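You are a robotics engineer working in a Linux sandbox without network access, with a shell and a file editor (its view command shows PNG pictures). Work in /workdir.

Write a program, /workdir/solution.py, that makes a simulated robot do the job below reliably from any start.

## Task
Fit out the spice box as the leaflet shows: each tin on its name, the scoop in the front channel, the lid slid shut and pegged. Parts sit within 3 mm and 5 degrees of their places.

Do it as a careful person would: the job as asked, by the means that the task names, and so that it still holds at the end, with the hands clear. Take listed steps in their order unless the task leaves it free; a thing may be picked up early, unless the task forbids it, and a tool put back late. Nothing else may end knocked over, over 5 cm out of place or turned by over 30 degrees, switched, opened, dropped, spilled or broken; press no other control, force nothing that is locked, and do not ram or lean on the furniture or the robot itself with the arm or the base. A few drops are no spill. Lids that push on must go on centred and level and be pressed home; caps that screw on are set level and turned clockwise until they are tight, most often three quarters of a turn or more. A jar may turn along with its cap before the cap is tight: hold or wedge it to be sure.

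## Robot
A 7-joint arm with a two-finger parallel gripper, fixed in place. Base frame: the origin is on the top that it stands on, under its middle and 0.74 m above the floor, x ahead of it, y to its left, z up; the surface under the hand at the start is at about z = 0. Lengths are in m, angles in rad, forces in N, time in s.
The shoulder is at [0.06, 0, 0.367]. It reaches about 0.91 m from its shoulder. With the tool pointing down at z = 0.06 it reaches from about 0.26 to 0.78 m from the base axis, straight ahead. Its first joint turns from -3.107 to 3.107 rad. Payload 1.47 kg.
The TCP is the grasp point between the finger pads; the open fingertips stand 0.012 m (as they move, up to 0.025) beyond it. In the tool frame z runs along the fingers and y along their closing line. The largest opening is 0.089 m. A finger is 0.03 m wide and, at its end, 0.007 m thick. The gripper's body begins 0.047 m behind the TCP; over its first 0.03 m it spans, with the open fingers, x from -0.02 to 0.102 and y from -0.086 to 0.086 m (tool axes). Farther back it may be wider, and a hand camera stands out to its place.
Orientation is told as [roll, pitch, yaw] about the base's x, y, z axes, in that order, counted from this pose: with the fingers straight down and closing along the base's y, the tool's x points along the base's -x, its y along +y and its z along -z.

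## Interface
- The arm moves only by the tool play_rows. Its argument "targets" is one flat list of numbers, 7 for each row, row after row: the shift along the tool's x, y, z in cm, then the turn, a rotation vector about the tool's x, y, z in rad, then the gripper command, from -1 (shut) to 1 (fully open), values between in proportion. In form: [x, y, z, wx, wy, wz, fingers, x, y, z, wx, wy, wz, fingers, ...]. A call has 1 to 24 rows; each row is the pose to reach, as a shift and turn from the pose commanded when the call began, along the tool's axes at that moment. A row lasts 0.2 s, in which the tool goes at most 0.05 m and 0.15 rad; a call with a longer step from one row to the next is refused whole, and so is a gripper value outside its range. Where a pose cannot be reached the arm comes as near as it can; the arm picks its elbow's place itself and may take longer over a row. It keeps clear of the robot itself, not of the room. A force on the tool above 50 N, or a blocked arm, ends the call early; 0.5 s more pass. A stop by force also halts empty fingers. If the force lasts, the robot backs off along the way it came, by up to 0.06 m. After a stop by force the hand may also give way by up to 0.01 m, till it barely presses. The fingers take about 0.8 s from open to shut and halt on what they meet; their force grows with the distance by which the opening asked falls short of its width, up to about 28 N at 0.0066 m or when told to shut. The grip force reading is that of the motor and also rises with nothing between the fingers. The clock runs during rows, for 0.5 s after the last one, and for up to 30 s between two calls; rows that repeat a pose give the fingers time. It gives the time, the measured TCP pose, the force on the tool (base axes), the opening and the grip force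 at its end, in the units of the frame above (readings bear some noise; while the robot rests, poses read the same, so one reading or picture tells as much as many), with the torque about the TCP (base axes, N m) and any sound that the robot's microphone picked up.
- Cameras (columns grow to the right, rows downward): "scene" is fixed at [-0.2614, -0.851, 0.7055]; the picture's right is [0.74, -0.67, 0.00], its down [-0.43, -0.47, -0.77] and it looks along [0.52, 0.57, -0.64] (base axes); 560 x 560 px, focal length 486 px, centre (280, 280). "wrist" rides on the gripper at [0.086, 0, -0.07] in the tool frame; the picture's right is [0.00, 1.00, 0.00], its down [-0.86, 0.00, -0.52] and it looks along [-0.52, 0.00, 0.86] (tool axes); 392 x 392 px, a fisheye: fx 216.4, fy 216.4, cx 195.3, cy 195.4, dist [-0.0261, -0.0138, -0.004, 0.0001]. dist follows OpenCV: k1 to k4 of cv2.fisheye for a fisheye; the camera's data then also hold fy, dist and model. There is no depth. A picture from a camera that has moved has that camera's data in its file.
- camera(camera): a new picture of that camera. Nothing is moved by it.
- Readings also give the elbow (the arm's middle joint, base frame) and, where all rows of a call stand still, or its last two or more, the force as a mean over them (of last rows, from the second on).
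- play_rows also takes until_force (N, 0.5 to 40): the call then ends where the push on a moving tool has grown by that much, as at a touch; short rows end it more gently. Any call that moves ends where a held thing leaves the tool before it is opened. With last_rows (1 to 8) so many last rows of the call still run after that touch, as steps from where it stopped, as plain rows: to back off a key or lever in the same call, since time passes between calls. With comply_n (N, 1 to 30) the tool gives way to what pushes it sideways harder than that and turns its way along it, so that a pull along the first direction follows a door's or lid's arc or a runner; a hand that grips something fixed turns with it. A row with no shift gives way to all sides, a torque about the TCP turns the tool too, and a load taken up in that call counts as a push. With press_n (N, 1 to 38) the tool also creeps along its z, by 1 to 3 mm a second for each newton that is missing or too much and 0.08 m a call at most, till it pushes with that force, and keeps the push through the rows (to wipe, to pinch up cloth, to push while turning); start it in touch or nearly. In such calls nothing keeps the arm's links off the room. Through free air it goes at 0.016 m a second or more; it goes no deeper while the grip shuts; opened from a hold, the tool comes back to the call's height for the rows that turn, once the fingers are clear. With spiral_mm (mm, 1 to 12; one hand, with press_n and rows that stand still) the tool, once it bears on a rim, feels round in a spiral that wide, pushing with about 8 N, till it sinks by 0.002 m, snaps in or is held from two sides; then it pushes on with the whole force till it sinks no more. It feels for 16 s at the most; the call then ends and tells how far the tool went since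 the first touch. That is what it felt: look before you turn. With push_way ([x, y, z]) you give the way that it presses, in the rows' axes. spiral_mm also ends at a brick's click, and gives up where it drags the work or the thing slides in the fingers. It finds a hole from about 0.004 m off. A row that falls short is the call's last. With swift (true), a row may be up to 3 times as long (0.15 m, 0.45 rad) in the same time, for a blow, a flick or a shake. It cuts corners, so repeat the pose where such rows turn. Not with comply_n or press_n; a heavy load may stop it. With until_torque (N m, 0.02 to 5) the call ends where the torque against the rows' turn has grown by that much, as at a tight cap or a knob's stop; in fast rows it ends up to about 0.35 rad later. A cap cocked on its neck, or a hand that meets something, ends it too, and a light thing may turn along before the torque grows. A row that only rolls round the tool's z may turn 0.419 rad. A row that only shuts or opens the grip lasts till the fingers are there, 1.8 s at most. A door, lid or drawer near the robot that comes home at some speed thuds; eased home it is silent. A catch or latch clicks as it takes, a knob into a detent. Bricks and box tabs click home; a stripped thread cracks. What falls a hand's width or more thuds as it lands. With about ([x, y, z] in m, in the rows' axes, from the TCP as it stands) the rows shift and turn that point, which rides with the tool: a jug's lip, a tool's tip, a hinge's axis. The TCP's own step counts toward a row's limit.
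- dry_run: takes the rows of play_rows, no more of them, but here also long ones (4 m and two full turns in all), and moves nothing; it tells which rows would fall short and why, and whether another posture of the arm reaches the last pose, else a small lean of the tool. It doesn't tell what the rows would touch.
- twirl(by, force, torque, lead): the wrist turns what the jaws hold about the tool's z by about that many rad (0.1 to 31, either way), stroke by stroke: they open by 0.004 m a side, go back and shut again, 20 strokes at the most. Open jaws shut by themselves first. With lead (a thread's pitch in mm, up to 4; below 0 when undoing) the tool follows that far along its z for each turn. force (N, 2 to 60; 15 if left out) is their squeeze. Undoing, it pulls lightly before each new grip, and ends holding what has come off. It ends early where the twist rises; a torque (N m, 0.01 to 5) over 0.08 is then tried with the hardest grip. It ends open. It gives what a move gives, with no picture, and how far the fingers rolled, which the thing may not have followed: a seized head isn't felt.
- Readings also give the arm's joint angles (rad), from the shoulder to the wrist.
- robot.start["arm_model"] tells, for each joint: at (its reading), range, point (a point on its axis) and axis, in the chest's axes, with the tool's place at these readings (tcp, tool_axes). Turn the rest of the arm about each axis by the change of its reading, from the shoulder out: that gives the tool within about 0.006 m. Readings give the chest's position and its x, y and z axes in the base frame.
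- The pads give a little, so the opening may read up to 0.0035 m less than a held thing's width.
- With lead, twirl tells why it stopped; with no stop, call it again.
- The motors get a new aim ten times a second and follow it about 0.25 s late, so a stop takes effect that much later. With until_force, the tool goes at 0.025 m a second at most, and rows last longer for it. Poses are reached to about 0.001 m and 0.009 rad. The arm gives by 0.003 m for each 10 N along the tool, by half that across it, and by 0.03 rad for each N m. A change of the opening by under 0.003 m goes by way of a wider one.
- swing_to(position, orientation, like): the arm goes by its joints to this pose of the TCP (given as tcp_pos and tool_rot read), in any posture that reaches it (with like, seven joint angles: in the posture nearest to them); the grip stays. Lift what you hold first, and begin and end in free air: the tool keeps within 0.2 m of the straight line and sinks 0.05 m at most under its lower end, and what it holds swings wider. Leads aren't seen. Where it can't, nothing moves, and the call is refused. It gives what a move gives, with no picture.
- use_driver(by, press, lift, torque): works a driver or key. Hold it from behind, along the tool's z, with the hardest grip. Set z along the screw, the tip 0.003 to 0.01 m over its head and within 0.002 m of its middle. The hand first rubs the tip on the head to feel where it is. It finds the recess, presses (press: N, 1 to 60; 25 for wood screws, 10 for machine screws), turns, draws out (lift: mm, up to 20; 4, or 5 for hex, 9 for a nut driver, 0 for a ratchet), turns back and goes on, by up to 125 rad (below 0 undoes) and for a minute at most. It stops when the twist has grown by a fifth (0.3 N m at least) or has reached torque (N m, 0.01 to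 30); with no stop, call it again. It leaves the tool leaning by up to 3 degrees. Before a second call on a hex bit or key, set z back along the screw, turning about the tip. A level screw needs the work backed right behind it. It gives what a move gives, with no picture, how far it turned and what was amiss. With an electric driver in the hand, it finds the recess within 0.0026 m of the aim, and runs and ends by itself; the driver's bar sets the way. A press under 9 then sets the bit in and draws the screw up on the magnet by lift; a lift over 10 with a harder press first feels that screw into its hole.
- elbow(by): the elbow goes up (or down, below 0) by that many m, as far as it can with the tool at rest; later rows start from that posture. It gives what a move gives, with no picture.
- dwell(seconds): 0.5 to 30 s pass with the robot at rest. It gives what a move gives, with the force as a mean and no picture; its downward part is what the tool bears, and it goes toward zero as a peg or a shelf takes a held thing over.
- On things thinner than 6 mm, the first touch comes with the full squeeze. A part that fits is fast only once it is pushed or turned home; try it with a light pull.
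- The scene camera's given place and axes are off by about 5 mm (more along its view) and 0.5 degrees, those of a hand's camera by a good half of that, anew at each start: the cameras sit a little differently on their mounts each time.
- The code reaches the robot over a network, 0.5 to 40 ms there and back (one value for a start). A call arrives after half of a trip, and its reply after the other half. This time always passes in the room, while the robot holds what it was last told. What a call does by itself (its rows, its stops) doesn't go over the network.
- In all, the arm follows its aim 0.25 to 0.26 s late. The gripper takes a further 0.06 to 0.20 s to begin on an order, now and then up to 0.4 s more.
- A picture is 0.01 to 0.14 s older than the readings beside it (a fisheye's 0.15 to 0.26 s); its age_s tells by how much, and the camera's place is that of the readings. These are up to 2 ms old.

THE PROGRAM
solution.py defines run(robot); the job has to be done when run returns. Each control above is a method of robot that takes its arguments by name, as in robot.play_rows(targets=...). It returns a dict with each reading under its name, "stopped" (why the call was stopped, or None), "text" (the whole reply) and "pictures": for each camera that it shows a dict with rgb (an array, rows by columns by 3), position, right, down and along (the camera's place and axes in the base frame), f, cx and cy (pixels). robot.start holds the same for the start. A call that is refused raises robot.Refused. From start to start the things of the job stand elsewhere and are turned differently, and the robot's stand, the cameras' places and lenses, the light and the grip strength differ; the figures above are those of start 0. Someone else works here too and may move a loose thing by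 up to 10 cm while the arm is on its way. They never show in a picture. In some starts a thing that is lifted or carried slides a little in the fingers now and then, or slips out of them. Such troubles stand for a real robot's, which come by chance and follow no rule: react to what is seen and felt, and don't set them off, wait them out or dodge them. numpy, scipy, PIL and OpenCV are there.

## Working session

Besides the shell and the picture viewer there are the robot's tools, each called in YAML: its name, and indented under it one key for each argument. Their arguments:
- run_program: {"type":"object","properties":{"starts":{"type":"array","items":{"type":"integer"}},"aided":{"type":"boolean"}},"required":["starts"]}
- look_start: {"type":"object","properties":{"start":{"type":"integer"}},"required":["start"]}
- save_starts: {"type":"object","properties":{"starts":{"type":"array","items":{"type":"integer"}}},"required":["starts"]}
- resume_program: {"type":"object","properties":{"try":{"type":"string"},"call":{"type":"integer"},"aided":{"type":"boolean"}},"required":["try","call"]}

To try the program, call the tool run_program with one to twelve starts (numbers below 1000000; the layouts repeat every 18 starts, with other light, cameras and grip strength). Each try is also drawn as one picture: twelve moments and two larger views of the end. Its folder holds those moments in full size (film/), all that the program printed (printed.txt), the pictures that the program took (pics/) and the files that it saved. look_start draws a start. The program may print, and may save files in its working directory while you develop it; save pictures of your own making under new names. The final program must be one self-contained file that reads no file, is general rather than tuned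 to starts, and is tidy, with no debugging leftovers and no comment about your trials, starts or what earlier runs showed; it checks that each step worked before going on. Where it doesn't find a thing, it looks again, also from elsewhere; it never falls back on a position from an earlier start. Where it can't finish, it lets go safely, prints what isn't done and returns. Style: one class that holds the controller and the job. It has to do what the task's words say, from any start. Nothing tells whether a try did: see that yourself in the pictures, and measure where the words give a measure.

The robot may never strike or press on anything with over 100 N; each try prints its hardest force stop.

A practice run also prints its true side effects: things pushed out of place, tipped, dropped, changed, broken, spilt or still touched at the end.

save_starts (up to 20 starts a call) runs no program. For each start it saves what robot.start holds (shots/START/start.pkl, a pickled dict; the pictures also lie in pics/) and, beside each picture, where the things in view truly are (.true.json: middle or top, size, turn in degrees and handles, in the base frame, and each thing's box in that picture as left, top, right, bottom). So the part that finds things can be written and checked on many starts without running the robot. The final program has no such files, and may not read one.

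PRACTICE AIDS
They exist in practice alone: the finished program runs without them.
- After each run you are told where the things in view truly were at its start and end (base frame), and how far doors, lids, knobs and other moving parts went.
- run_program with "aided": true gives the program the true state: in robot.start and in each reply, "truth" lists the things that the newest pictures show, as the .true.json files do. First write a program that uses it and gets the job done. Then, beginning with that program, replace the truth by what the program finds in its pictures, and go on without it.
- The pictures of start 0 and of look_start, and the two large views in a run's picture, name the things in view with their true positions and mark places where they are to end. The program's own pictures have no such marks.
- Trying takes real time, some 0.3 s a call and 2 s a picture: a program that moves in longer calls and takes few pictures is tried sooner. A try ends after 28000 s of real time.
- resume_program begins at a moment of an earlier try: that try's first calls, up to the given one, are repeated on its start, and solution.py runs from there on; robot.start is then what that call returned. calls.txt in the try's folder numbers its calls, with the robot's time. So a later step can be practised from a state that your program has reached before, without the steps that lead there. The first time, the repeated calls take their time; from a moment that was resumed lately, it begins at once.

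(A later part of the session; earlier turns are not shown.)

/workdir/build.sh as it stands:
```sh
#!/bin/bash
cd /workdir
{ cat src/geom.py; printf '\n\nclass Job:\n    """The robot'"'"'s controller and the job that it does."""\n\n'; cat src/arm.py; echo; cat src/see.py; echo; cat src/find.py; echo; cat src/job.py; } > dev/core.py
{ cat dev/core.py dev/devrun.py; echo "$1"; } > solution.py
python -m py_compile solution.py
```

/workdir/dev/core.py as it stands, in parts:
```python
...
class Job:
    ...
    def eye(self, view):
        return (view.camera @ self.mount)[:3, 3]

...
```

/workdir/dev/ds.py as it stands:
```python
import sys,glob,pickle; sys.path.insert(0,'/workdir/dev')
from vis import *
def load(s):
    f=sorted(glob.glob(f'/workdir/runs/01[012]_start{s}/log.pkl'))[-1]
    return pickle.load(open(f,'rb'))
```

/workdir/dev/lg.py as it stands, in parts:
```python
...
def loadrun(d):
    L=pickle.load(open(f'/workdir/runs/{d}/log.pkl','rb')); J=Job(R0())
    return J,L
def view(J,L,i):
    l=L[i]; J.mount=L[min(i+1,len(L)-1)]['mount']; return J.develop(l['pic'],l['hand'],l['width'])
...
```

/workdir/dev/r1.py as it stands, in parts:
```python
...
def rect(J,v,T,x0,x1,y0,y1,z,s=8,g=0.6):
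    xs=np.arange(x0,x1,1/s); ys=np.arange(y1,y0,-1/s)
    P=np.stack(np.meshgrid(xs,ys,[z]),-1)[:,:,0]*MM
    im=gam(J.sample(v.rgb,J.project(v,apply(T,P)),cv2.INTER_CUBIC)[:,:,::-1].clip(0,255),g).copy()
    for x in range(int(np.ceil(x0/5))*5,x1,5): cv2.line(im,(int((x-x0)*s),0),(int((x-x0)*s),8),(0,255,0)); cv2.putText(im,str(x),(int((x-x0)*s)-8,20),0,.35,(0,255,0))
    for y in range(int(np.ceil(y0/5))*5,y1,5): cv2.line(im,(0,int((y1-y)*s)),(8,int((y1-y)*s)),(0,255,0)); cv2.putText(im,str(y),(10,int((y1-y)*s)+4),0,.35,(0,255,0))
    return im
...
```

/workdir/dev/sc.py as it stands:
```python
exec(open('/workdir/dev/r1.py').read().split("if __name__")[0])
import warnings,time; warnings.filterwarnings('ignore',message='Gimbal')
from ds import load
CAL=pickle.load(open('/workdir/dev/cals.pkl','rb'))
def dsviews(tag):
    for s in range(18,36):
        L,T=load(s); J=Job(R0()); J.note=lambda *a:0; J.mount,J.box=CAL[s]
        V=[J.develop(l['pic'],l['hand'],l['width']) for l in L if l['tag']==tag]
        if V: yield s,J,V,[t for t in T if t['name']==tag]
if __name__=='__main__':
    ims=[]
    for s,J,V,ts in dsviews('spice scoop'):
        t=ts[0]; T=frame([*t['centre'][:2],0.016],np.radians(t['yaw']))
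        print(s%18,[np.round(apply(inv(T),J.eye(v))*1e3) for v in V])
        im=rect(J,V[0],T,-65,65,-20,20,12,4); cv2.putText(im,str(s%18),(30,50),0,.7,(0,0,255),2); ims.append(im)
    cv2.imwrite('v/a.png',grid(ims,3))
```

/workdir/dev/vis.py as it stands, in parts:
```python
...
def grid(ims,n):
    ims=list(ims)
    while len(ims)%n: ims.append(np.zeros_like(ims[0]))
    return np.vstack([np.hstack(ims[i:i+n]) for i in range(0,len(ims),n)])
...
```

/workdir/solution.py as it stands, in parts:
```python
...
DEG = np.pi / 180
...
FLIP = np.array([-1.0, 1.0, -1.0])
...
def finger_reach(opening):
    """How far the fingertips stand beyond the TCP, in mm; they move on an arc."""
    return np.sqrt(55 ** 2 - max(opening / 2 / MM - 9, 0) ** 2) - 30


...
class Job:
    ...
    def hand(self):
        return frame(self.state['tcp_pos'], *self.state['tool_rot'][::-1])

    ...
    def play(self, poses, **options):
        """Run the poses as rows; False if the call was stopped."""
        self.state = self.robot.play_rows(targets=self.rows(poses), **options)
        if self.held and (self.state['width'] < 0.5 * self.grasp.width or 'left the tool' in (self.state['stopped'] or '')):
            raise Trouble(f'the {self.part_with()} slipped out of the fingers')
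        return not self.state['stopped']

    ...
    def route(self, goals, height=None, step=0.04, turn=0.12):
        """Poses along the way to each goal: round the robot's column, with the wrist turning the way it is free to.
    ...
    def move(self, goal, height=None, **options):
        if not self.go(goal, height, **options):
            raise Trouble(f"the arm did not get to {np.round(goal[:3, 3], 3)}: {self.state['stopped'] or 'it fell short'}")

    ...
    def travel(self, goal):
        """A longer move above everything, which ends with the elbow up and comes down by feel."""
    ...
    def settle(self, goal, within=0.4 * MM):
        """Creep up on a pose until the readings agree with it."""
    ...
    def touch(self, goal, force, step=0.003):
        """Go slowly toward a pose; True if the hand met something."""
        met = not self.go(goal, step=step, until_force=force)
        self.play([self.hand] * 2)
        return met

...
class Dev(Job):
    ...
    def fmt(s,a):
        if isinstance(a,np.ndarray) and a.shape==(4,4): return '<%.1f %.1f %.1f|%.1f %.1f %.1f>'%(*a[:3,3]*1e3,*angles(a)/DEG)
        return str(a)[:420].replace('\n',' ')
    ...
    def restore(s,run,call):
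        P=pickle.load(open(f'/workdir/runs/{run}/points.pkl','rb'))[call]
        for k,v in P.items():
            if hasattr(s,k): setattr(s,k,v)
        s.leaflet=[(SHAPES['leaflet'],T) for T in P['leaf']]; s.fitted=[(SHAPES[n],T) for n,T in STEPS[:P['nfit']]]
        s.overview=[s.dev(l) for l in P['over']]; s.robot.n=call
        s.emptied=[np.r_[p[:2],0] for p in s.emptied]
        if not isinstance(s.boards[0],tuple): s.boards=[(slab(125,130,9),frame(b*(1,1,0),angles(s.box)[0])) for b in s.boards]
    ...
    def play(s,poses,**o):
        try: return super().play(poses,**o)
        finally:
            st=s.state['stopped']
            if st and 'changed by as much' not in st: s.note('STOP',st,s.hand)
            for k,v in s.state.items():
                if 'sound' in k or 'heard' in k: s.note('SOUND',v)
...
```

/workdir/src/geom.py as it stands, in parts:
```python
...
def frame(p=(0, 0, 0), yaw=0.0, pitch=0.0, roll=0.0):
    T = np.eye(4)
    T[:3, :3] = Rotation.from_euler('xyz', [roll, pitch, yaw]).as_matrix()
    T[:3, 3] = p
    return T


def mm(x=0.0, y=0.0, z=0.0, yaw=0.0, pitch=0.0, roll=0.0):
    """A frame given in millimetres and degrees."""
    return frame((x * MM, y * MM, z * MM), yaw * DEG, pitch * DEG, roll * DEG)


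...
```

```bash
cd /workdir && cat runs/027_start0/notes.txt | cut -c1-420 | head -80
```

```text
 610 c448 v-1 POINT 9
 610 c448 v-1 guess scoop 0.44 <163.0 -23.8 10.0|-84.0 0.0 0.0>
 610 c448 v-1 guess scoop 0.32 <370.0 -266.8 10.0|-84.0 0.0 0.0>
 620 c452 v0 spot scoop 0.88 <167.9 -23.1 16.0|-86.2 0.0 0.0>
 620 c452 v0 regrasp 2.8 <-7.1 9.0 26.2|175.9 -9.1 24.3> 0.012 0.0216
 620 c453 v0 UNREACH <176.4 -15.4 42.2|89.7 -9.1 24.3> (5, "would fall short: row 3, 4, 5 (row 3: the arm would meet the robot's body; short by 0.022 m and 0.0 rad; no clear posture reaches the last pose from here)")
 620 c453 v0 regrasp 2.8 <-7.1 9.0 26.2|-4.1 9.1 -24.3> 0.012 0.0216
 620 c454 v0 UNREACH <176.4 -15.4 42.2|-90.3 9.1 -24.3> (11, 'would fall short: row 3, 4, 5, 6, 7, 9, 10, 11 (row 3: joint 2, 4 at its end (1 is at the shoulder); short by 0.007 m and 0.367 rad; no clear posture reaches the last pose from here)')
 620 c454 v0 regrasp 3.1 <-19.0 9.7 27.7|175.9 -9.1 24.3> 0.012 0.0216
 620 c455 v0 UNREACH <176.3 -3.5 43.7|89.7 -9.1 24.3> (5, "would fall short: row 3, 4, 5 (row 3: the arm would meet the robot's body; short by 0.021 m and 0.0 rad; no clear posture reaches the last pose from here)")
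 620 c455 v0 regrasp 3.1 <-19.0 9.7 27.7|-4.1 9.1 -24.3> 0.012 0.0216
 620 c456 v0 UNREACH <176.3 -3.5 43.7|-90.3 9.1 -24.3> (11, 'would fall short: row 3, 4, 5, 6, 7, 9, 10, 11 (row 3: joint 2, 4 at its end (1 is at the shoulder); short by 0.005 m and 0.367 rad; no clear posture reaches the last pose from here)')
 620 c456 v0 regrasp 3.3 <2.0 9.1 26.5|180.0 0.0 24.0> 0.012 0.0216
 620 c457 v0 UNREACH <177.1 -24.5 42.5|93.8 0.0 24.0> (5, "would fall short: row 3, 4, 5 (row 3: the arm would meet the robot's body; short by 0.021 m and 0.0 rad; no clear posture reaches the last pose from here)")
 620 c457 v0 regrasp 3.4 <5.9 9.0 26.2|175.9 -9.1 24.3> 0.012 0.0216
 620 c458 v0 UNREACH <177.2 -28.4 42.2|89.7 -9.1 24.3> (5, "would fall short: row 3, 4, 5 (row 3: the arm would meet the robot's body; short by 0.021 m and 0.0 rad; no clear posture reaches the last pose from here)")
 620 c458 v0 regrasp 3.5 <2.0 9.1 26.5|0.0 0.0 -24.0> 0.012 0.0216
 620 c459 v0 UNREACH <177.1 -24.5 42.5|-86.2 0.0 -24.0> (11, 'would fall short: row 3, 4, 5, 6, 9, 10, 11 (row 3: joint 2, 4 at its end (1 is at the shoulder); short by 0.005 m and 0.262 rad; no clear posture reaches the last pose from here)')
 620 c459 v0 regrasp 3.5 <5.9 9.0 26.2|-4.1 9.1 -24.3> 0.012 0.0216
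 620 c460 v0 UNREACH <177.2 -28.4 42.2|-90.3 9.1 -24.3> (11, 'would fall short: row 3, 4, 5, 6, 7, 9, 10, 11 (row 3: joint 2, 4 at its end (1 is at the shoulder); short by 0.008 m and 0.384 rad; no clear posture reaches the last pose from here)')
 620 c460 v0 regrasp 3.7 <-6.0 9.7 27.7|175.9 -9.1 24.3> 0.012 0.0216
 620 c461 v0 UNREACH <177.1 -16.5 43.7|89.7 -9.1 24.3> (5, "would fall short: row 3, 4, 5 (row 3: the arm would meet the robot's body; short by 0.02 m and 0.0 rad; no clear posture reaches the last pose from here)")
 620 c461 v0 regrasp 3.8 <-6.0 9.7 27.7|-4.1 9.1 -24.3> 0.012 0.0216
 620 c462 v0 UNREACH <177.1 -16.5 43.7|-90.3 9.1 -24.3> (11, 'would fall short: row 3, 4, 5, 6, 7, 9, 10, 11 (row 3: joint 2, 4 at its end (1 is at the shoulder); short by 0.007 m and 0.367 rad; no clear posture reaches the last pose from here)')
 620 c462 v0 regrasp 4.0 <-1.8 10.1 28.6|171.6 -18.2 25.4> 0.012 0.0216
 620 c463 v0 UNREACH <177.8 -20.7 44.6|85.4 -18.2 25.4> (5, "would fall short: row 3, 4, 5 (row 3: the arm would meet the robot's body; short by 0.019 m and 0.0 rad; no clear posture reaches the last pose from here)")
 620 c463 v0 regrasp 4.0 <-1.8 10.1 28.6|-8.4 18.2 -25.4> 0.012 0.0216
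 620 c464 v0 UNREACH <177.8 -20.7 44.6|-94.6 18.2 -25.4> (11, 'would fall short: row 3, 4, 5, 6, 7, 8, 9, 10, 11 (row 3: joint 2, 4 at its end (1 is at the shoulder); short by 0.009 m and 0.489 rad; no clear posture reaches the last pose from here)')
 620 c465 v0 UNREACH <157.9 -23.4 68.5|180.0 -15.0 0.0> (7, "would fall short: row 1, 2, 3, 4, 5, 6, 7 (row 1: the arm would meet the robot's body; short by 0.002 m and 0.07 rad; no clear posture reaches the last pose from here; it does with the tool turned by [0.0, 0.262, 0.0] rad about the base axes)")
 620 c466 v0 UNREACH <157.9 -23.4 68.5|-0.0 15.0 -0.0> (6, 'would fall short: row 2, 3, 4, 5, 6 (row 2: joint 4, 7 at its end (1 is at the shoulder); short by 0.007 m and 0.175 rad; no clear posture reaches the last pose from here; it does with the tool turned by [0.0, 0.524, 0.0] rad about the base axes)')
 644 c474 v0 press True -1.6 [45.  0.  0.] [-0.2, -0.4, 0.1]
 649 c475 v0 dragged <-5.9 0.2 -9.6|0.0 0.0 0.0> [0.3, -0.6, -0.6]
 656 c480 v1 guess scoop 0.52 <164.9 -23.1 22.0|-84.0 0.0 180.0>
 656 c480 v1 guess scoop 0.37 <140.9 43.1 20.4|-88.0 0.0 90.0>
 676 c492 v4 inspect scoop 0.51 <167.6 -21.9 30.5|-82.4 -10.0 -90.4>
 676 c492 v4 regrasp 4.6 <-11.0 -16.4 13.3|180.0 0.0 -66.0> 0.012 0.0216
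 676 c493 v4 UNREACH <179.1 -6.5 44.7|97.6 10.0 24.4> (10, "would fall short: row 3, 4, 5, 6, 7, 8, 9, 10 (row 3: the arm would meet the robot's body; short by 0.007 m and 0.471 rad; no clear posture reaches the last pose from here)")
 676 c493 v4 regrasp 4.6 <-7.1 -20.2 15.0|-170.8 -4.1 -66.3> 0.012 0.0271
 676 c494 v4 UNREACH <181.2 -9.5 49.0|93.5 0.9 24.0> (10, "would fall short: row 3, 4, 8, 9, 10 (row 3: the arm would meet the robot's body; short by 0.001 m and 0.14 rad; no clear posture reaches the last pose from here; it does with the tool turned by [-0.035, 0.524, 0.0] rad about the base axes)")
 676 c494 v4 regrasp 4.6 <-11.0 -16.4 13.3|0.0 0.0 66.0> 0.012 0.0216
 676 c495 v4 UNREACH <179.1 -6.5 44.7|-82.4 -10.0 -24.4> (6, "would fall short: row 4, 5, 6 (row 4: the arm would meet the robot's body; short by 0.016 m and 0.0 rad; no clear posture reaches the last pose from here)")
 676 c495 v4 regrasp 4.7 <-7.1 -20.2 15.0|9.2 4.1 66.3> 0.012 0.0271
 676 c496 v4 UNREACH <181.2 -9.5 49.0|-86.5 -0.9 -24.0> (6, "would fall short: row 4, 5, 6 (row 4: the arm would meet the robot's body; short by 0.009 m and 0.0 rad; no clear posture reaches the last pose from here; it does with the tool turned by [-0.035, 0.524, 0.0] rad about the base axes)")
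 676 c496 v4 regrasp 4.9 <-11.0 -19.2 14.5|180.0 0.0 -66.0> 0.012 0.0216
 676 c497 v4 UNREACH <180.2 -5.9 47.4|97.6 10.0 24.4> (10, "would fall short: row 3, 4, 5, 6, 7, 8, 9, 10 (row 3: the arm would meet the robot's body; short by 0.007 m and 0.471 rad; no clear posture reaches the last pose from here)")
 676 c497 v4 regrasp 4.9 <-8.6 -12.6 11.6|-170.8 -4.1 -66.3> 0.012 0.0216
 676 c498 v4 UNREACH <177.8 -9.8 41.4|93.5 0.9 24.0> (10, "would fall short: row 3, 4, 5, 8, 9, 10 (row 3: the arm would meet the robot's body; short by 0.002 m and 0.192 rad; no clear posture reaches the last pose from here)")
 676 c498 v4 regrasp 4.9 <-7.4 -18.9 14.4|-170.8 -4.1 -66.3> 0.012 0.0271
 676 c499 v4 UNREACH <180.6 -9.5 47.8|93.5 0.9 24.0> (10, "would fall short: row 3, 4, 5, 8, 9, 10 (row 3: the arm would meet the robot's body; short by 0.001 m and 0.14 rad; no clear posture reaches the last pose from here; it does with the tool turned by [-0.035, 0.524, 0.0] rad about the base axes)")
 676 c499 v4 regrasp 4.9 <0.0 -14.9 12.6|-170.8 -4.1 -66.3> 0.012 0.0271
 676 c500 v4 UNREACH <179.9 -17.6 45.1|93.5 0.9 24.0> (10, "would fall short: row 3, 4, 5, 8, 9, 10 (row 3: the arm would meet the robot's body; short by 0.001 m and 0.14 rad; no clear posture reaches the last pose from here; it does with the tool turned by [-0.035, 0.524, 0.0] rad about the base axes)")
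 676 c500 v4 regrasp 4.9 <-7.4 -18.9 14.4|-170.8 -4.1 -66.3> 0.012 0.0216
 676 c501 v4 UNREACH <180.6 -9.5 47.8|93.5 0.9 24.0> (10, "would fall short: row 3, 4, 5, 8, 9, 10 (row 3: the arm would meet the robot's body; short by 0.001 m and 0.14 rad; no clear posture reaches the last pose from here; it does with the tool turned by [-0.035, 0.524, 0.0] rad about the base axes)")
 676 c501 v4 regrasp 4.9 <-15.8 -17.5 13.8|-170.8 -4.1 -66.3> 0.012 0.0216
 676 c502 v4 UNREACH <178.9 -1.7 44.9|93.5 0.9 24.0> (10, "would fall short: row 3, 4, 5, 8, 9, 10 (row 3: the arm would meet the robot's body; short by 0.002 m and 0.192 rad; no clear posture reaches the last pose from here)")
 676 c502 v4 regrasp 4.9 <-19.0 -21.7 15.7|-170.8 -4.1 -66.3> 0.012 0.0271
 676 c503 v4 UNREACH <180.3 2.5 48.5|93.5 0.9 24.0> (10, "would fall short: row 3, 4, 5, 8, 9, 10 (row 3: the arm would meet the robot's body; short by 0.003 m and 0.192 rad; no clear posture reaches the last pose from here; it does with the tool turned by [-0.035, 0.524, 0.0] rad about the base axes)")
 676 c503 v4 regrasp 4.9 <-11.0 -19.2 14.5|0.0 0.0 66.0> 0.012 0.0216
 676 c504 v4 UNREACH <180.2 -5.9 47.4|-82.4 -10.0 -24.4> (6, "would fall short: row 4, 5, 6 (row 4: the arm would meet the robot's body; short by 0.014 m and 0.0 rad; no clear posture reaches the last pose from here)")
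 676 c504 v4 regrasp 5.0 <-19.0 -21.7 15.7|9.2 4.1 66.3> 0.012 0.0271
 676 c505 v4 UNREACH <180.3 2.5 48.5|-86.5 -0.9 -24.0> (6, "would fall short: row 4, 5, 6 (row 4: the arm would meet the robot's body; short by 0.012 m and 0.0 rad; no clear posture reaches the last pose from here; it does with the tool turned by [-0.035, 0.524, 0.0] rad about the base axes)")
 676 c505 v4 regrasp 5.0 <-4.8 -15.5 12.9|18.4 8.0 67.3> 0.012 0.0271
 676 c506 v4 UNREACH <179.5 -12.8 44.8|-90.6 8.2 -24.3> (6, "would fall short: row 4, 5, 6 (row 4: the arm would meet the robot's body; short by 0.014 m and 0.0 rad; no clear posture reaches the last pose from here; it does with the tool turned by [0.0, 0.524, 0.07] rad about the base axes)")
 676 c506 v4 regrasp 5.0 <-15.8 -17.5 13.8|9.2 4.1 66.3> 0.012 0.0216
 676 c507 v4 UNREACH <178.9 -1.7 44.9|-86.5 -0.9 -24.0> (6, "would fall short: row 4, 5, 6 (row 4: the arm would meet the robot's body; short by 0.015 m and 0.0 rad; no clear posture reaches the last pose from here)")
 676 c507 v4 regrasp 5.0 <-7.4 -18.9 14.4|9.2 4.1 66.3> 0.012 0.0271
 676 c508 v4 UNREACH <180.6 -9.5 47.8|-86.5 -0.9 -24.0> (6, "would fall short: row 4, 5, 6 (row 4: the arm would meet the robot's body; short by 0.012 m and 0.0 rad; no clear posture reaches the last pose from here; it does with the tool turned by [-0.035, 0.524, 0.0] rad about the base axes)")
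 676 c508 v4 regrasp 5.0 <-8.6 -12.6 11.6|9.2 4.1 66.3> 0.012 0.0216
 676 c509 v4 UNREACH <177.8 -9.8 41.4|-86.5 -0.9 -24.0> (6, "would fall short: row 4, 5, 6 (row 4: the arm would meet the robot's body; short by 0.019 m and 0.0 rad; no clear posture reaches the last pose from here)")
 676 c509 v4 regrasp 5.0 <-7.4 -18.9 14.4|9.2 4.1 66.3> 0.012 0.0216
 676 c510 v4 UNREACH <180.6 -9.5 47.8|-86.5 -0.9 -24.0> (6, "would fall short: row 4, 5, 6 (row 4: the arm would meet the robot's body; short by 0.012 m and 0.0 rad; no clear posture reaches the last pose from here; it does with the tool turned by [-0.035, 0.524, 0.0] rad about the base axes)")
 676 c510 v4 regrasp 5.0 <0.0 -14.9 12.6|9.2 4.1 66.3> 0.012 0.0271
 676 c511 v4 UNREACH <179.9 -17.6 45.1|-86.5 -0.9 -24.0> (6, "would fall short: row 4, 5, 6 (row 4: the arm would meet the robot's body; short by 0.013 m and 0.0 rad; no clear posture reaches the last pose from here; it does with the tool turned by [-0.035, 0.524, 0.0] rad about the base axes)")
 676 c511 v4 regrasp 5.1 <-12.4 -18.0 14.0|-161.6 -8.0 -67.3> 0.012 0.0216
 676 c512 v4 UNREACH <179.5 -4.9 46.0|89.4 -8.2 24.3> (9, "would fall short: row 7, 8, 9 (row 7: the arm would meet the robot's body; short by 0.012 m and 0.0 rad; no clear posture reaches the last pose from here; it does with the tool turned by [0.0, 0.524, 0.07] rad about the base axes)")
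 676 c512 v4 regrasp 5.1 <-14.8 -22.6 16.1|-161.6 -8.0 -67.3> 0.012 0.0271
 676 c513 v4 UNREACH <181.2 -1.4 50.1|89.4 -8.2 24.3> (9, "would fall short: row 7, 8, 9 (row 7: the arm would meet the robot's body; short by 0.008 m and 0.0 rad; no clear posture reaches the last pose from here; it does with the tool turned by [0.0, 0.524, 0.07] rad about the base axes)")
 676 c513 v4 regrasp 5.2 <-14.8 -22.6 16.1|18.4 8.0 67.3> 0.012 0.0271
 676 c514 v4 UNREACH <181.2 -1.4 50.1|-90.6 8.2 -24.3> (6, "would fall short: row 4, 5, 6 (row 4: the arm would meet the robot's body; short by 0.009 m and 0.0 rad; no clear posture reaches the last pose from here; it does with the tool turned by [0.0, 0.524, 0.07] rad about the base axes)")
 676 c514 v4 regrasp 5.2 <-12.4 -18.0 14.0|18.4 8.0 67.3> 0.012 0.0216
```

```bash
cd /workdir; cat > n.sh <<'E'
#!/bin/bash
# compact notes: n.sh RUN [extra exclude regex]
grep -v -E "UNREACH|regrasp|guess|POINT${2:+|$2}" /workdir/runs/$1*/notes.txt | cut -c1-190
E
chmod +x n.sh; ./n.sh 027 | head -50
```

```text
 620 c452 v0 spot scoop 0.88 <167.9 -23.1 16.0|-86.2 0.0 0.0>
 644 c474 v0 press True -1.6 [45.  0.  0.] [-0.2, -0.4, 0.1]
 649 c475 v0 dragged <-5.9 0.2 -9.6|0.0 0.0 0.0> [0.3, -0.6, -0.6]
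 676 c492 v4 inspect scoop 0.51 <167.6 -21.9 30.5|-82.4 -10.0 -90.4>
 710 c564 v4 press False -9.3 [45.  0.  0.] [-0.1, -0.3, 0.3]
 736 c581 v8 inspect scoop 0.53 <173.3 -25.3 35.4|-93.2 12.4 179.6>
 766 c653 v8 press False -9.6 [45.  0.  0.] [-0.2, -0.6, 0.0]
 794 c671 v12 inspect scoop 0.54 <176.1 -25.6 43.7|-76.1 -15.2 -90.9>
 822 c739 v12 press False -8.6 [45.  0.  0.] [0.3, 0.5, -0.6]
 847 c756 v16 inspect scoop 0.49 <181.1 -25.7 37.2|-102.9 30.3 -0.5>
 881 c829 v16 press False -8.2 [45.  0.  0.] [0.8, 0.1, -0.3]
 906 c845 v20 inspect scoop 0.55 <174.0 -26.6 36.6|-95.4 18.0 179.8>
 940 c918 v20 press False -9.2 [45.  0.  0.] [0.3, 0.1, 0.3]
 966 c934 v24 inspect scoop 0.51 <174.6 -26.6 38.0|-98.7 25.2 180.0>
 966 c934 v24 TROUBLE the scoop could not be turned the right way up
 988 c940 v25 spot scoop 0.63 <168.9 -21.3 10.0|-84.7 0.0 0.0>
1006 c948 v25 press True 4.5 [45.  0.  0.] [-0.3, 0.5, -0.1]
1010 c949 v25 dragged <-5.3 0.6 -8.4|-0.0 0.0 -0.1> [0.8, 1.1, -0.4]
1036 c964 v29 inspect scoop 0.37 <190.9 -23.7 30.5|98.5 9.1 -89.8>
1064 c1011 v29 grip scoop 0.0001 <-0.0 -0.5 0.9|0.5 0.0 -0.2> False
1064 c1011 v29 TROUBLE the fingers did not close on the scoop
```

View /workdir/runs/027_start0/film.png

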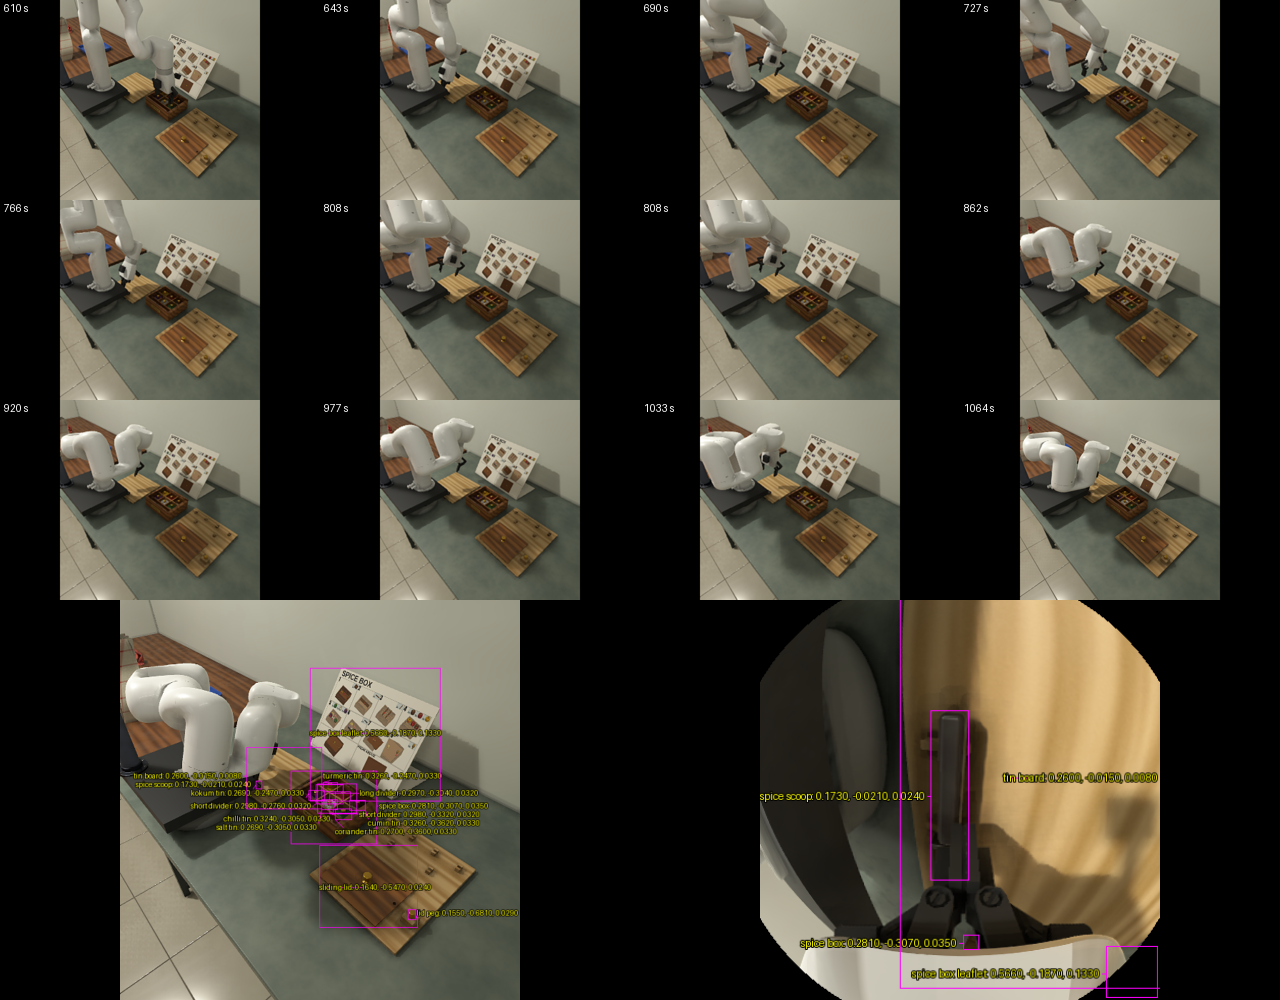

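```bash
cd /workdir && cat > dev/t1.py <<'E'
exec(open('/workdir/dev/sc.py').read().rsplit('if __name__',1)[0])
ims=[]
J,L=loadrun('027_start0')
for k in (0,2,3,4,27,28,29):
    V=view(J,L,k); t=[t for t in L[k]['truth'] if 'scoop' in t['name']][0]; print(k,t['centre'],t['tilt'],t['foot_top_z'],np.round(J.eye(V),3),np.round(L[k]['q'],2))
    ims.append(rect(J,V,mm(165,-22,16,-86),-65,65,-25,30,0,6,0.5))
for s,J,V,ts in dsviews('spice scoop'):
    if s%18 in (5,8,12):
        t=ts[0]; T=frame([*t['centre'][:2],0.016],np.radians(t['yaw'])); ims.append(rect(J,V[1],T,-65,65,-27,28,0,6,0.6))
cv2.imwrite('v/a.png',grid(ims,2))
E
python dev/t1.py
```

```text
0 [0.165, -0.022, 0.022] 0 [0.016, 0.028] [ 0.21  -0.066  0.211] [-0.04 -0.44  0.06  3.02  0.16  0.98  1.71]
2 [0.168, -0.022, 0.022] 0 [0.016, 0.028] [ 0.259 -0.051  0.215] [ 0.06 -0.5   0.01  2.98  0.13  1.07  1.24]
3 [0.168, -0.022, 0.022] 0 [0.016, 0.028] [ 0.254 -0.135  0.19 ] [-0.18 -0.3  -0.1   2.95 -0.06  0.9   1.22]
4 [0.168, -0.022, 0.022] 0 [0.016, 0.028] [0.289 0.044 0.191] [ 0.82 -0.57 -1.15  2.92 -0.58  1.04 -0.71]
27 [0.177, -0.022, 0.022] 0 [0.016, 0.028] [ 0.278 -0.038  0.206] [ 1.1  -1.19 -1.26  2.93 -0.83  1.49  1.67]
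28 [0.177, -0.022, 0.022] 0 [0.016, 0.028] [ 0.267 -0.121  0.191] [ 1.02 -1.02 -1.43  2.85 -0.94  1.38  1.97]
29 [0.177, -0.022, 0.022] 0 [0.016, 0.028] [0.293 0.053 0.192] [ 1.15 -1.42 -1.5   2.81 -1.11  1.69 -0.24]
```

View /workdir/v/a.png

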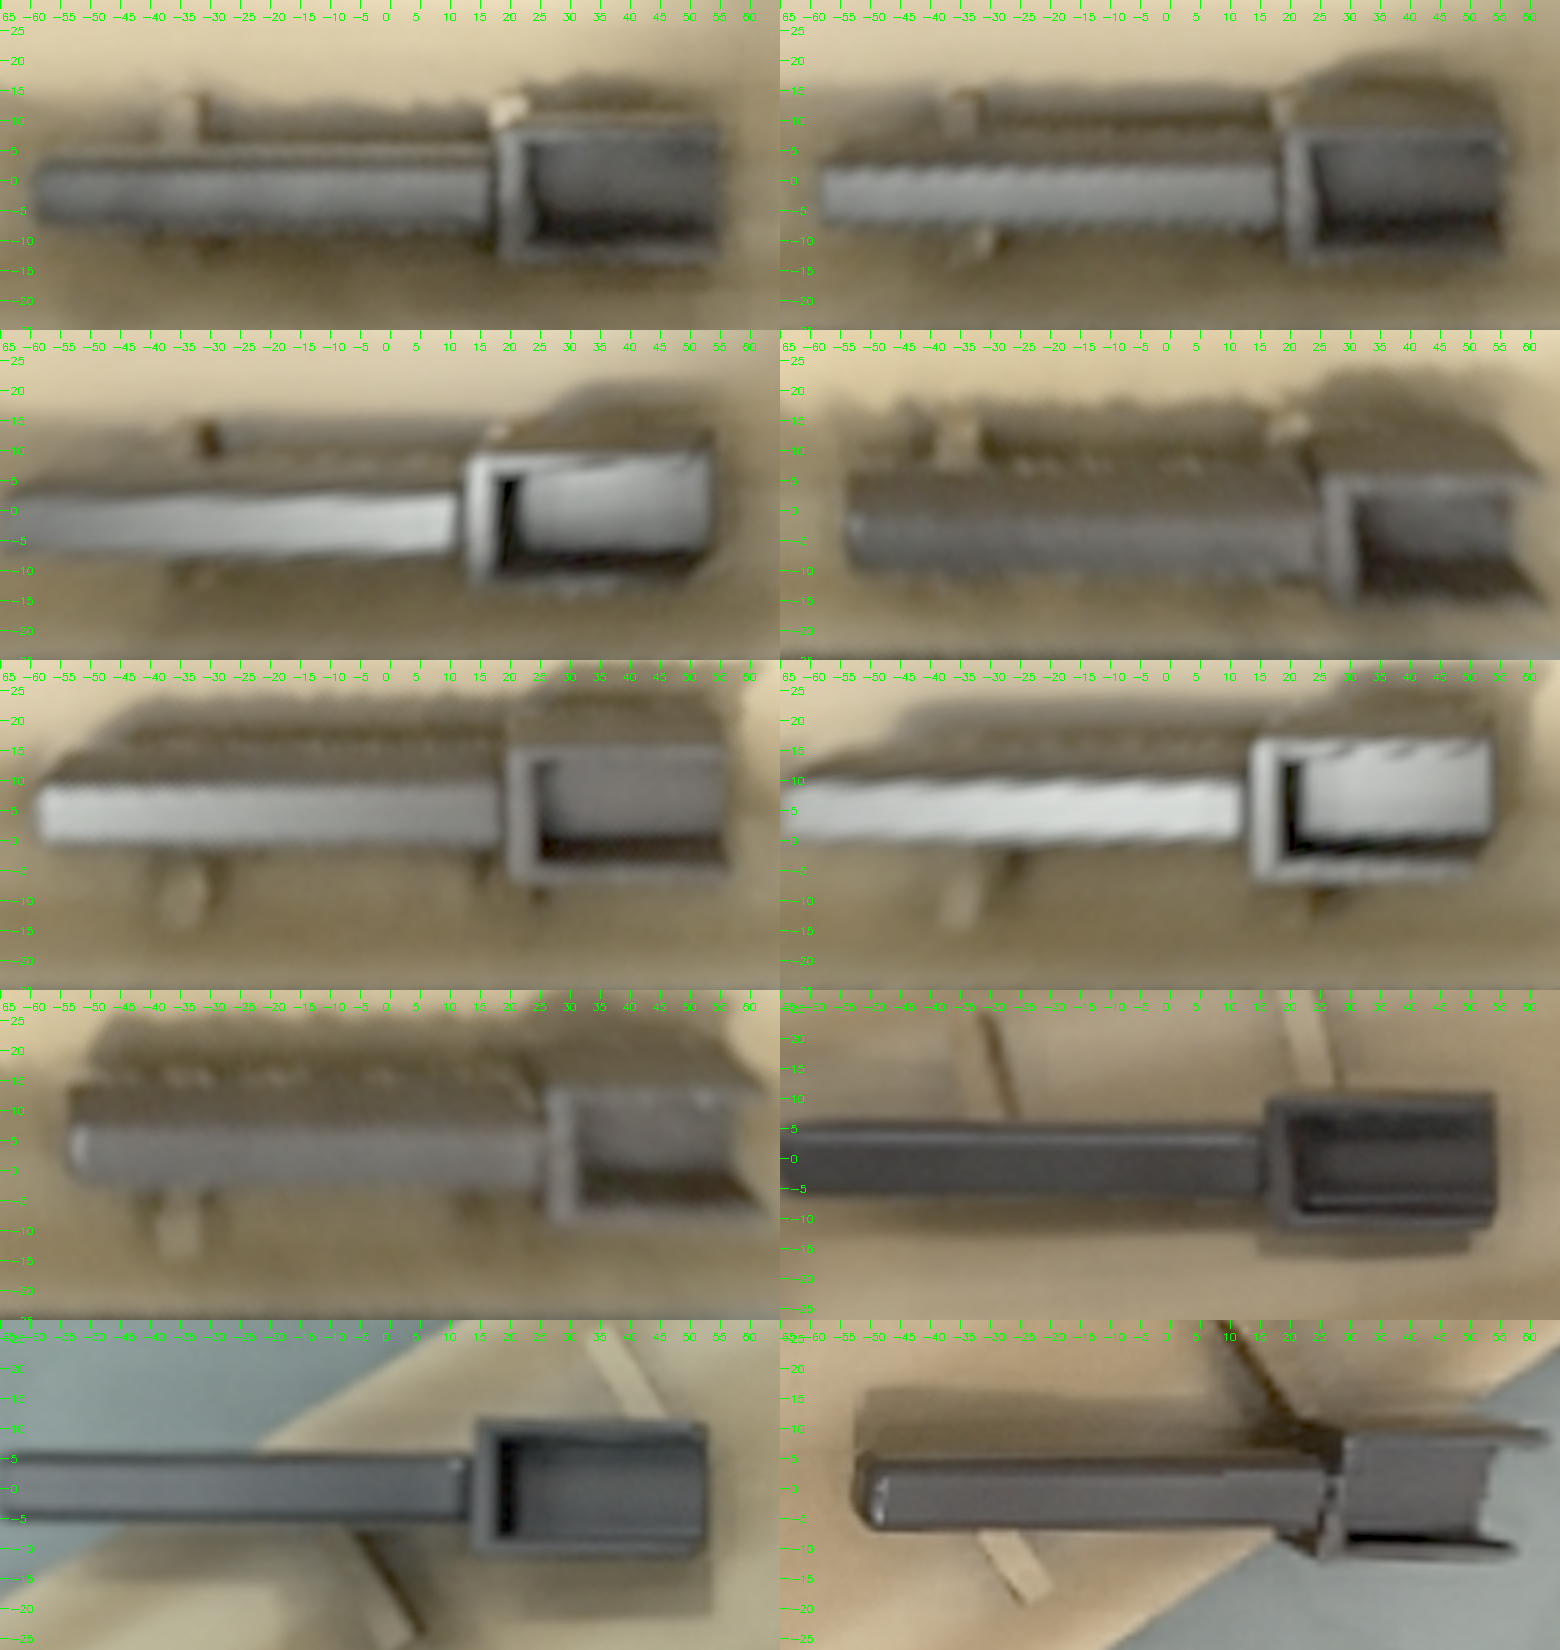

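```bash
cd /workdir && cat > dev/exp4.py <<'E'
def run(robot):
    J=Dev(robot); J.restore('019_start0',448)
    def tr():
        J.state=J.robot.dwell(seconds=0.5); f=J.state['ft_force']
        t=[t for t in J.robot.camera(camera='wrist')['truth'] if 'scoop' in t['name']]
        print(J.fmt(J.hand),f,[(q['centre'],q['tilt'],q['yaw']) for q in t])
    try:
        goal=frame((0.163,-0.022,0.028),0,30*DEG)@mm(-15,0,finger_reach(0),180)
        J.opening=0.0; J.travel(goal@mm(z=50)); J.settle(mm(z=12)@goal); tr()
        print(J.touch(mm(z=-9)@goal,3,0.002),J.state['ft_force']); tr()
        way=[float(v) for v in -FLIP*goal[2,:3]]
        J.play([J.hand]*5,press_n=4,push_way=way); print(J.state['text'][:400]); tr()
        for k in range(4):
            end=mm(10)@J.hand
            J.play([J.hand]*2+J.route([end],step=0.002)+[end]*2,press_n=4,push_way=way); tr()
        J.move(mm(z=15)@J.hand,step=0.005); J.move(J.hand@mm(z=40)); tr()
    except Exception as e: print(traceback.format_exc()[-600:])
E
./build.sh; cat dev/exp4.py >> solution.py
```

```text
(no output)
```

resume_program:
  try: "019_start0"
  call: 448
  aided: true

```text
start 0: the program ran to its end; ended at 649 s after 34 calls; force stops 0; side effects: none; picture: runs/028_start0/film.png
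truly, at the start (base frame, m): spice box middle [0.28, -0.307, 0.035], turned -90.0 degrees; long divider middle [0.301, -0.572, 0.032], turned -90.0 degrees; short divider middle [0.361, -0.502, 0.032], turned -90.0 degrees; short divider middle [0.36, -0.642, 0.032], turned -90.0 degrees; turmeric tin middle [0.25, -0.016, 0.033], turned -70.0 degrees; chilli tin middle [0.341, -0.092, 0.033], turned -88.0 degrees; cumin tin middle [0.244, 0.066, 0.033], turned -79.0 degrees; kokum tin middle [0.335, -0.01, 0.033], turned -97.0 degrees; salt tin middle [0.248, -0.112, 0.033], turned -107.0 degrees; coriander tin middle [0.329, 0.072, 0.033], turned -106.0 degrees; spice scoop middle [0.165, -0.022, 0.022], turned -86.0 degrees; sliding lid middle [0.164, -0.547, 0.024], turned -90.0 degrees; lid peg middle [0.155, -0.681, 0.029], turned -90.0 degrees; spice box leaflet middle [0.566, -0.187, 0.133], turned -94.0 degrees; tin board middle [0.26, -0.015, 0.008], turned -86.0 degrees
truly, at the end (base frame, m): spice box middle [0.281, -0.307, 0.035], turned -90.0 degrees; long divider middle [0.297, -0.304, 0.032], turned -90.0 degrees; short divider middle [0.298, -0.332, 0.032], turned 0.0 degrees; short divider middle [0.298, -0.276, 0.032], turned 0.0 degrees; turmeric tin middle [0.326, -0.247, 0.033], turned -85.0 degrees; chilli tin middle [0.324, -0.305, 0.033], turned -94.0 degrees; cumin tin middle [0.326, -0.362, 0.033], turned -85.0 degrees; kokum tin middle [0.269, -0.247, 0.033], turned -93.0 degrees; salt tin middle [0.269, -0.305, 0.033], turned -83.0 degrees; coriander tin middle [0.27, -0.36, 0.033], turned -94.0 degrees; spice scoop middle [0.173, -0.022, 0.022], turned -82.0 degrees; sliding lid middle [0.164, -0.547, 0.024], turned -90.0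 degrees; lid peg middle [0.155, -0.681, 0.029], turned -90.0 degrees; tin board middle [0.26, -0.015, 0.008], turned -86.0 degrees; spice box leaflet middle [0.566, -0.187, 0.133], turned -94.0 degrees
<162.4 -22.6 69.7|179.7 -30.0 0.1> [0.3, -0.3, 0.5] [([0.165, -0.022, 0.022], 0, -86.0)]
True [0.3, -0.4, 0.4]
<163.5 -22.4 56.5|179.9 -29.8 -0.3> [-0.6, -0.7, 1.3] [([0.166, -0.022, 0.022], 0, -86.0)]
t: 631.9
tcp_pos: [0.1636, -0.0224, 0.0565]
tool_rot: [-0.005, -0.52, 3.14]
ft_force: [-0.7, 0.4, 4.1]
mean force: [-0.6, -0.36, 4.07]
ft_torque: [0.02, -0.05, 0.01]
width: 0.0001
finger_force: 22.3
joint angles: [0.155, 0.124, -0.258, 3.032, -0.033, 0.508, -0.073]
elbow: [0.1496, -0.0008, 0.6519]
joints allow a turn about the tool's z of: [1.396, -0.873]
chest position: [0.0, 0.0001, 0.3669]
ches
<163.6 -22.4 56.5|179.9 -29.8 -0.3> [0.0, 1.3, 4.7] [([0.166, -0.022, 0.022], 0, -86.0)]
<172.3 -22.5 56.3|179.8 -30.0 -0.3> [-2.0, 0.4, 5.7] [([0.171, -0.022, 0.022], 0, -86.0)]
<183.0 -22.2 54.7|179.9 -29.8 -0.3> [0.6, -0.2, 0.2] [([0.173, -0.022, 0.022], 0, -83.0)]
<193.4 -22.2 49.3|179.9 -29.7 -0.3> [-0.5, -0.4, 0.7] [([0.173, -0.022, 0.022], 0, -82.0)]
<203.2 -22.5 42.6|179.9 -29.8 -0.3> [0.3, -0.8, 0.2] [([0.173, -0.022, 0.022], 0, -82.0)]
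<223.2 -22.3 91.3|179.9 -29.8 -0.3> [0.9, 0.4, 1.3] [([0.173, -0.022, 0.022], 0, -82.0)]
```

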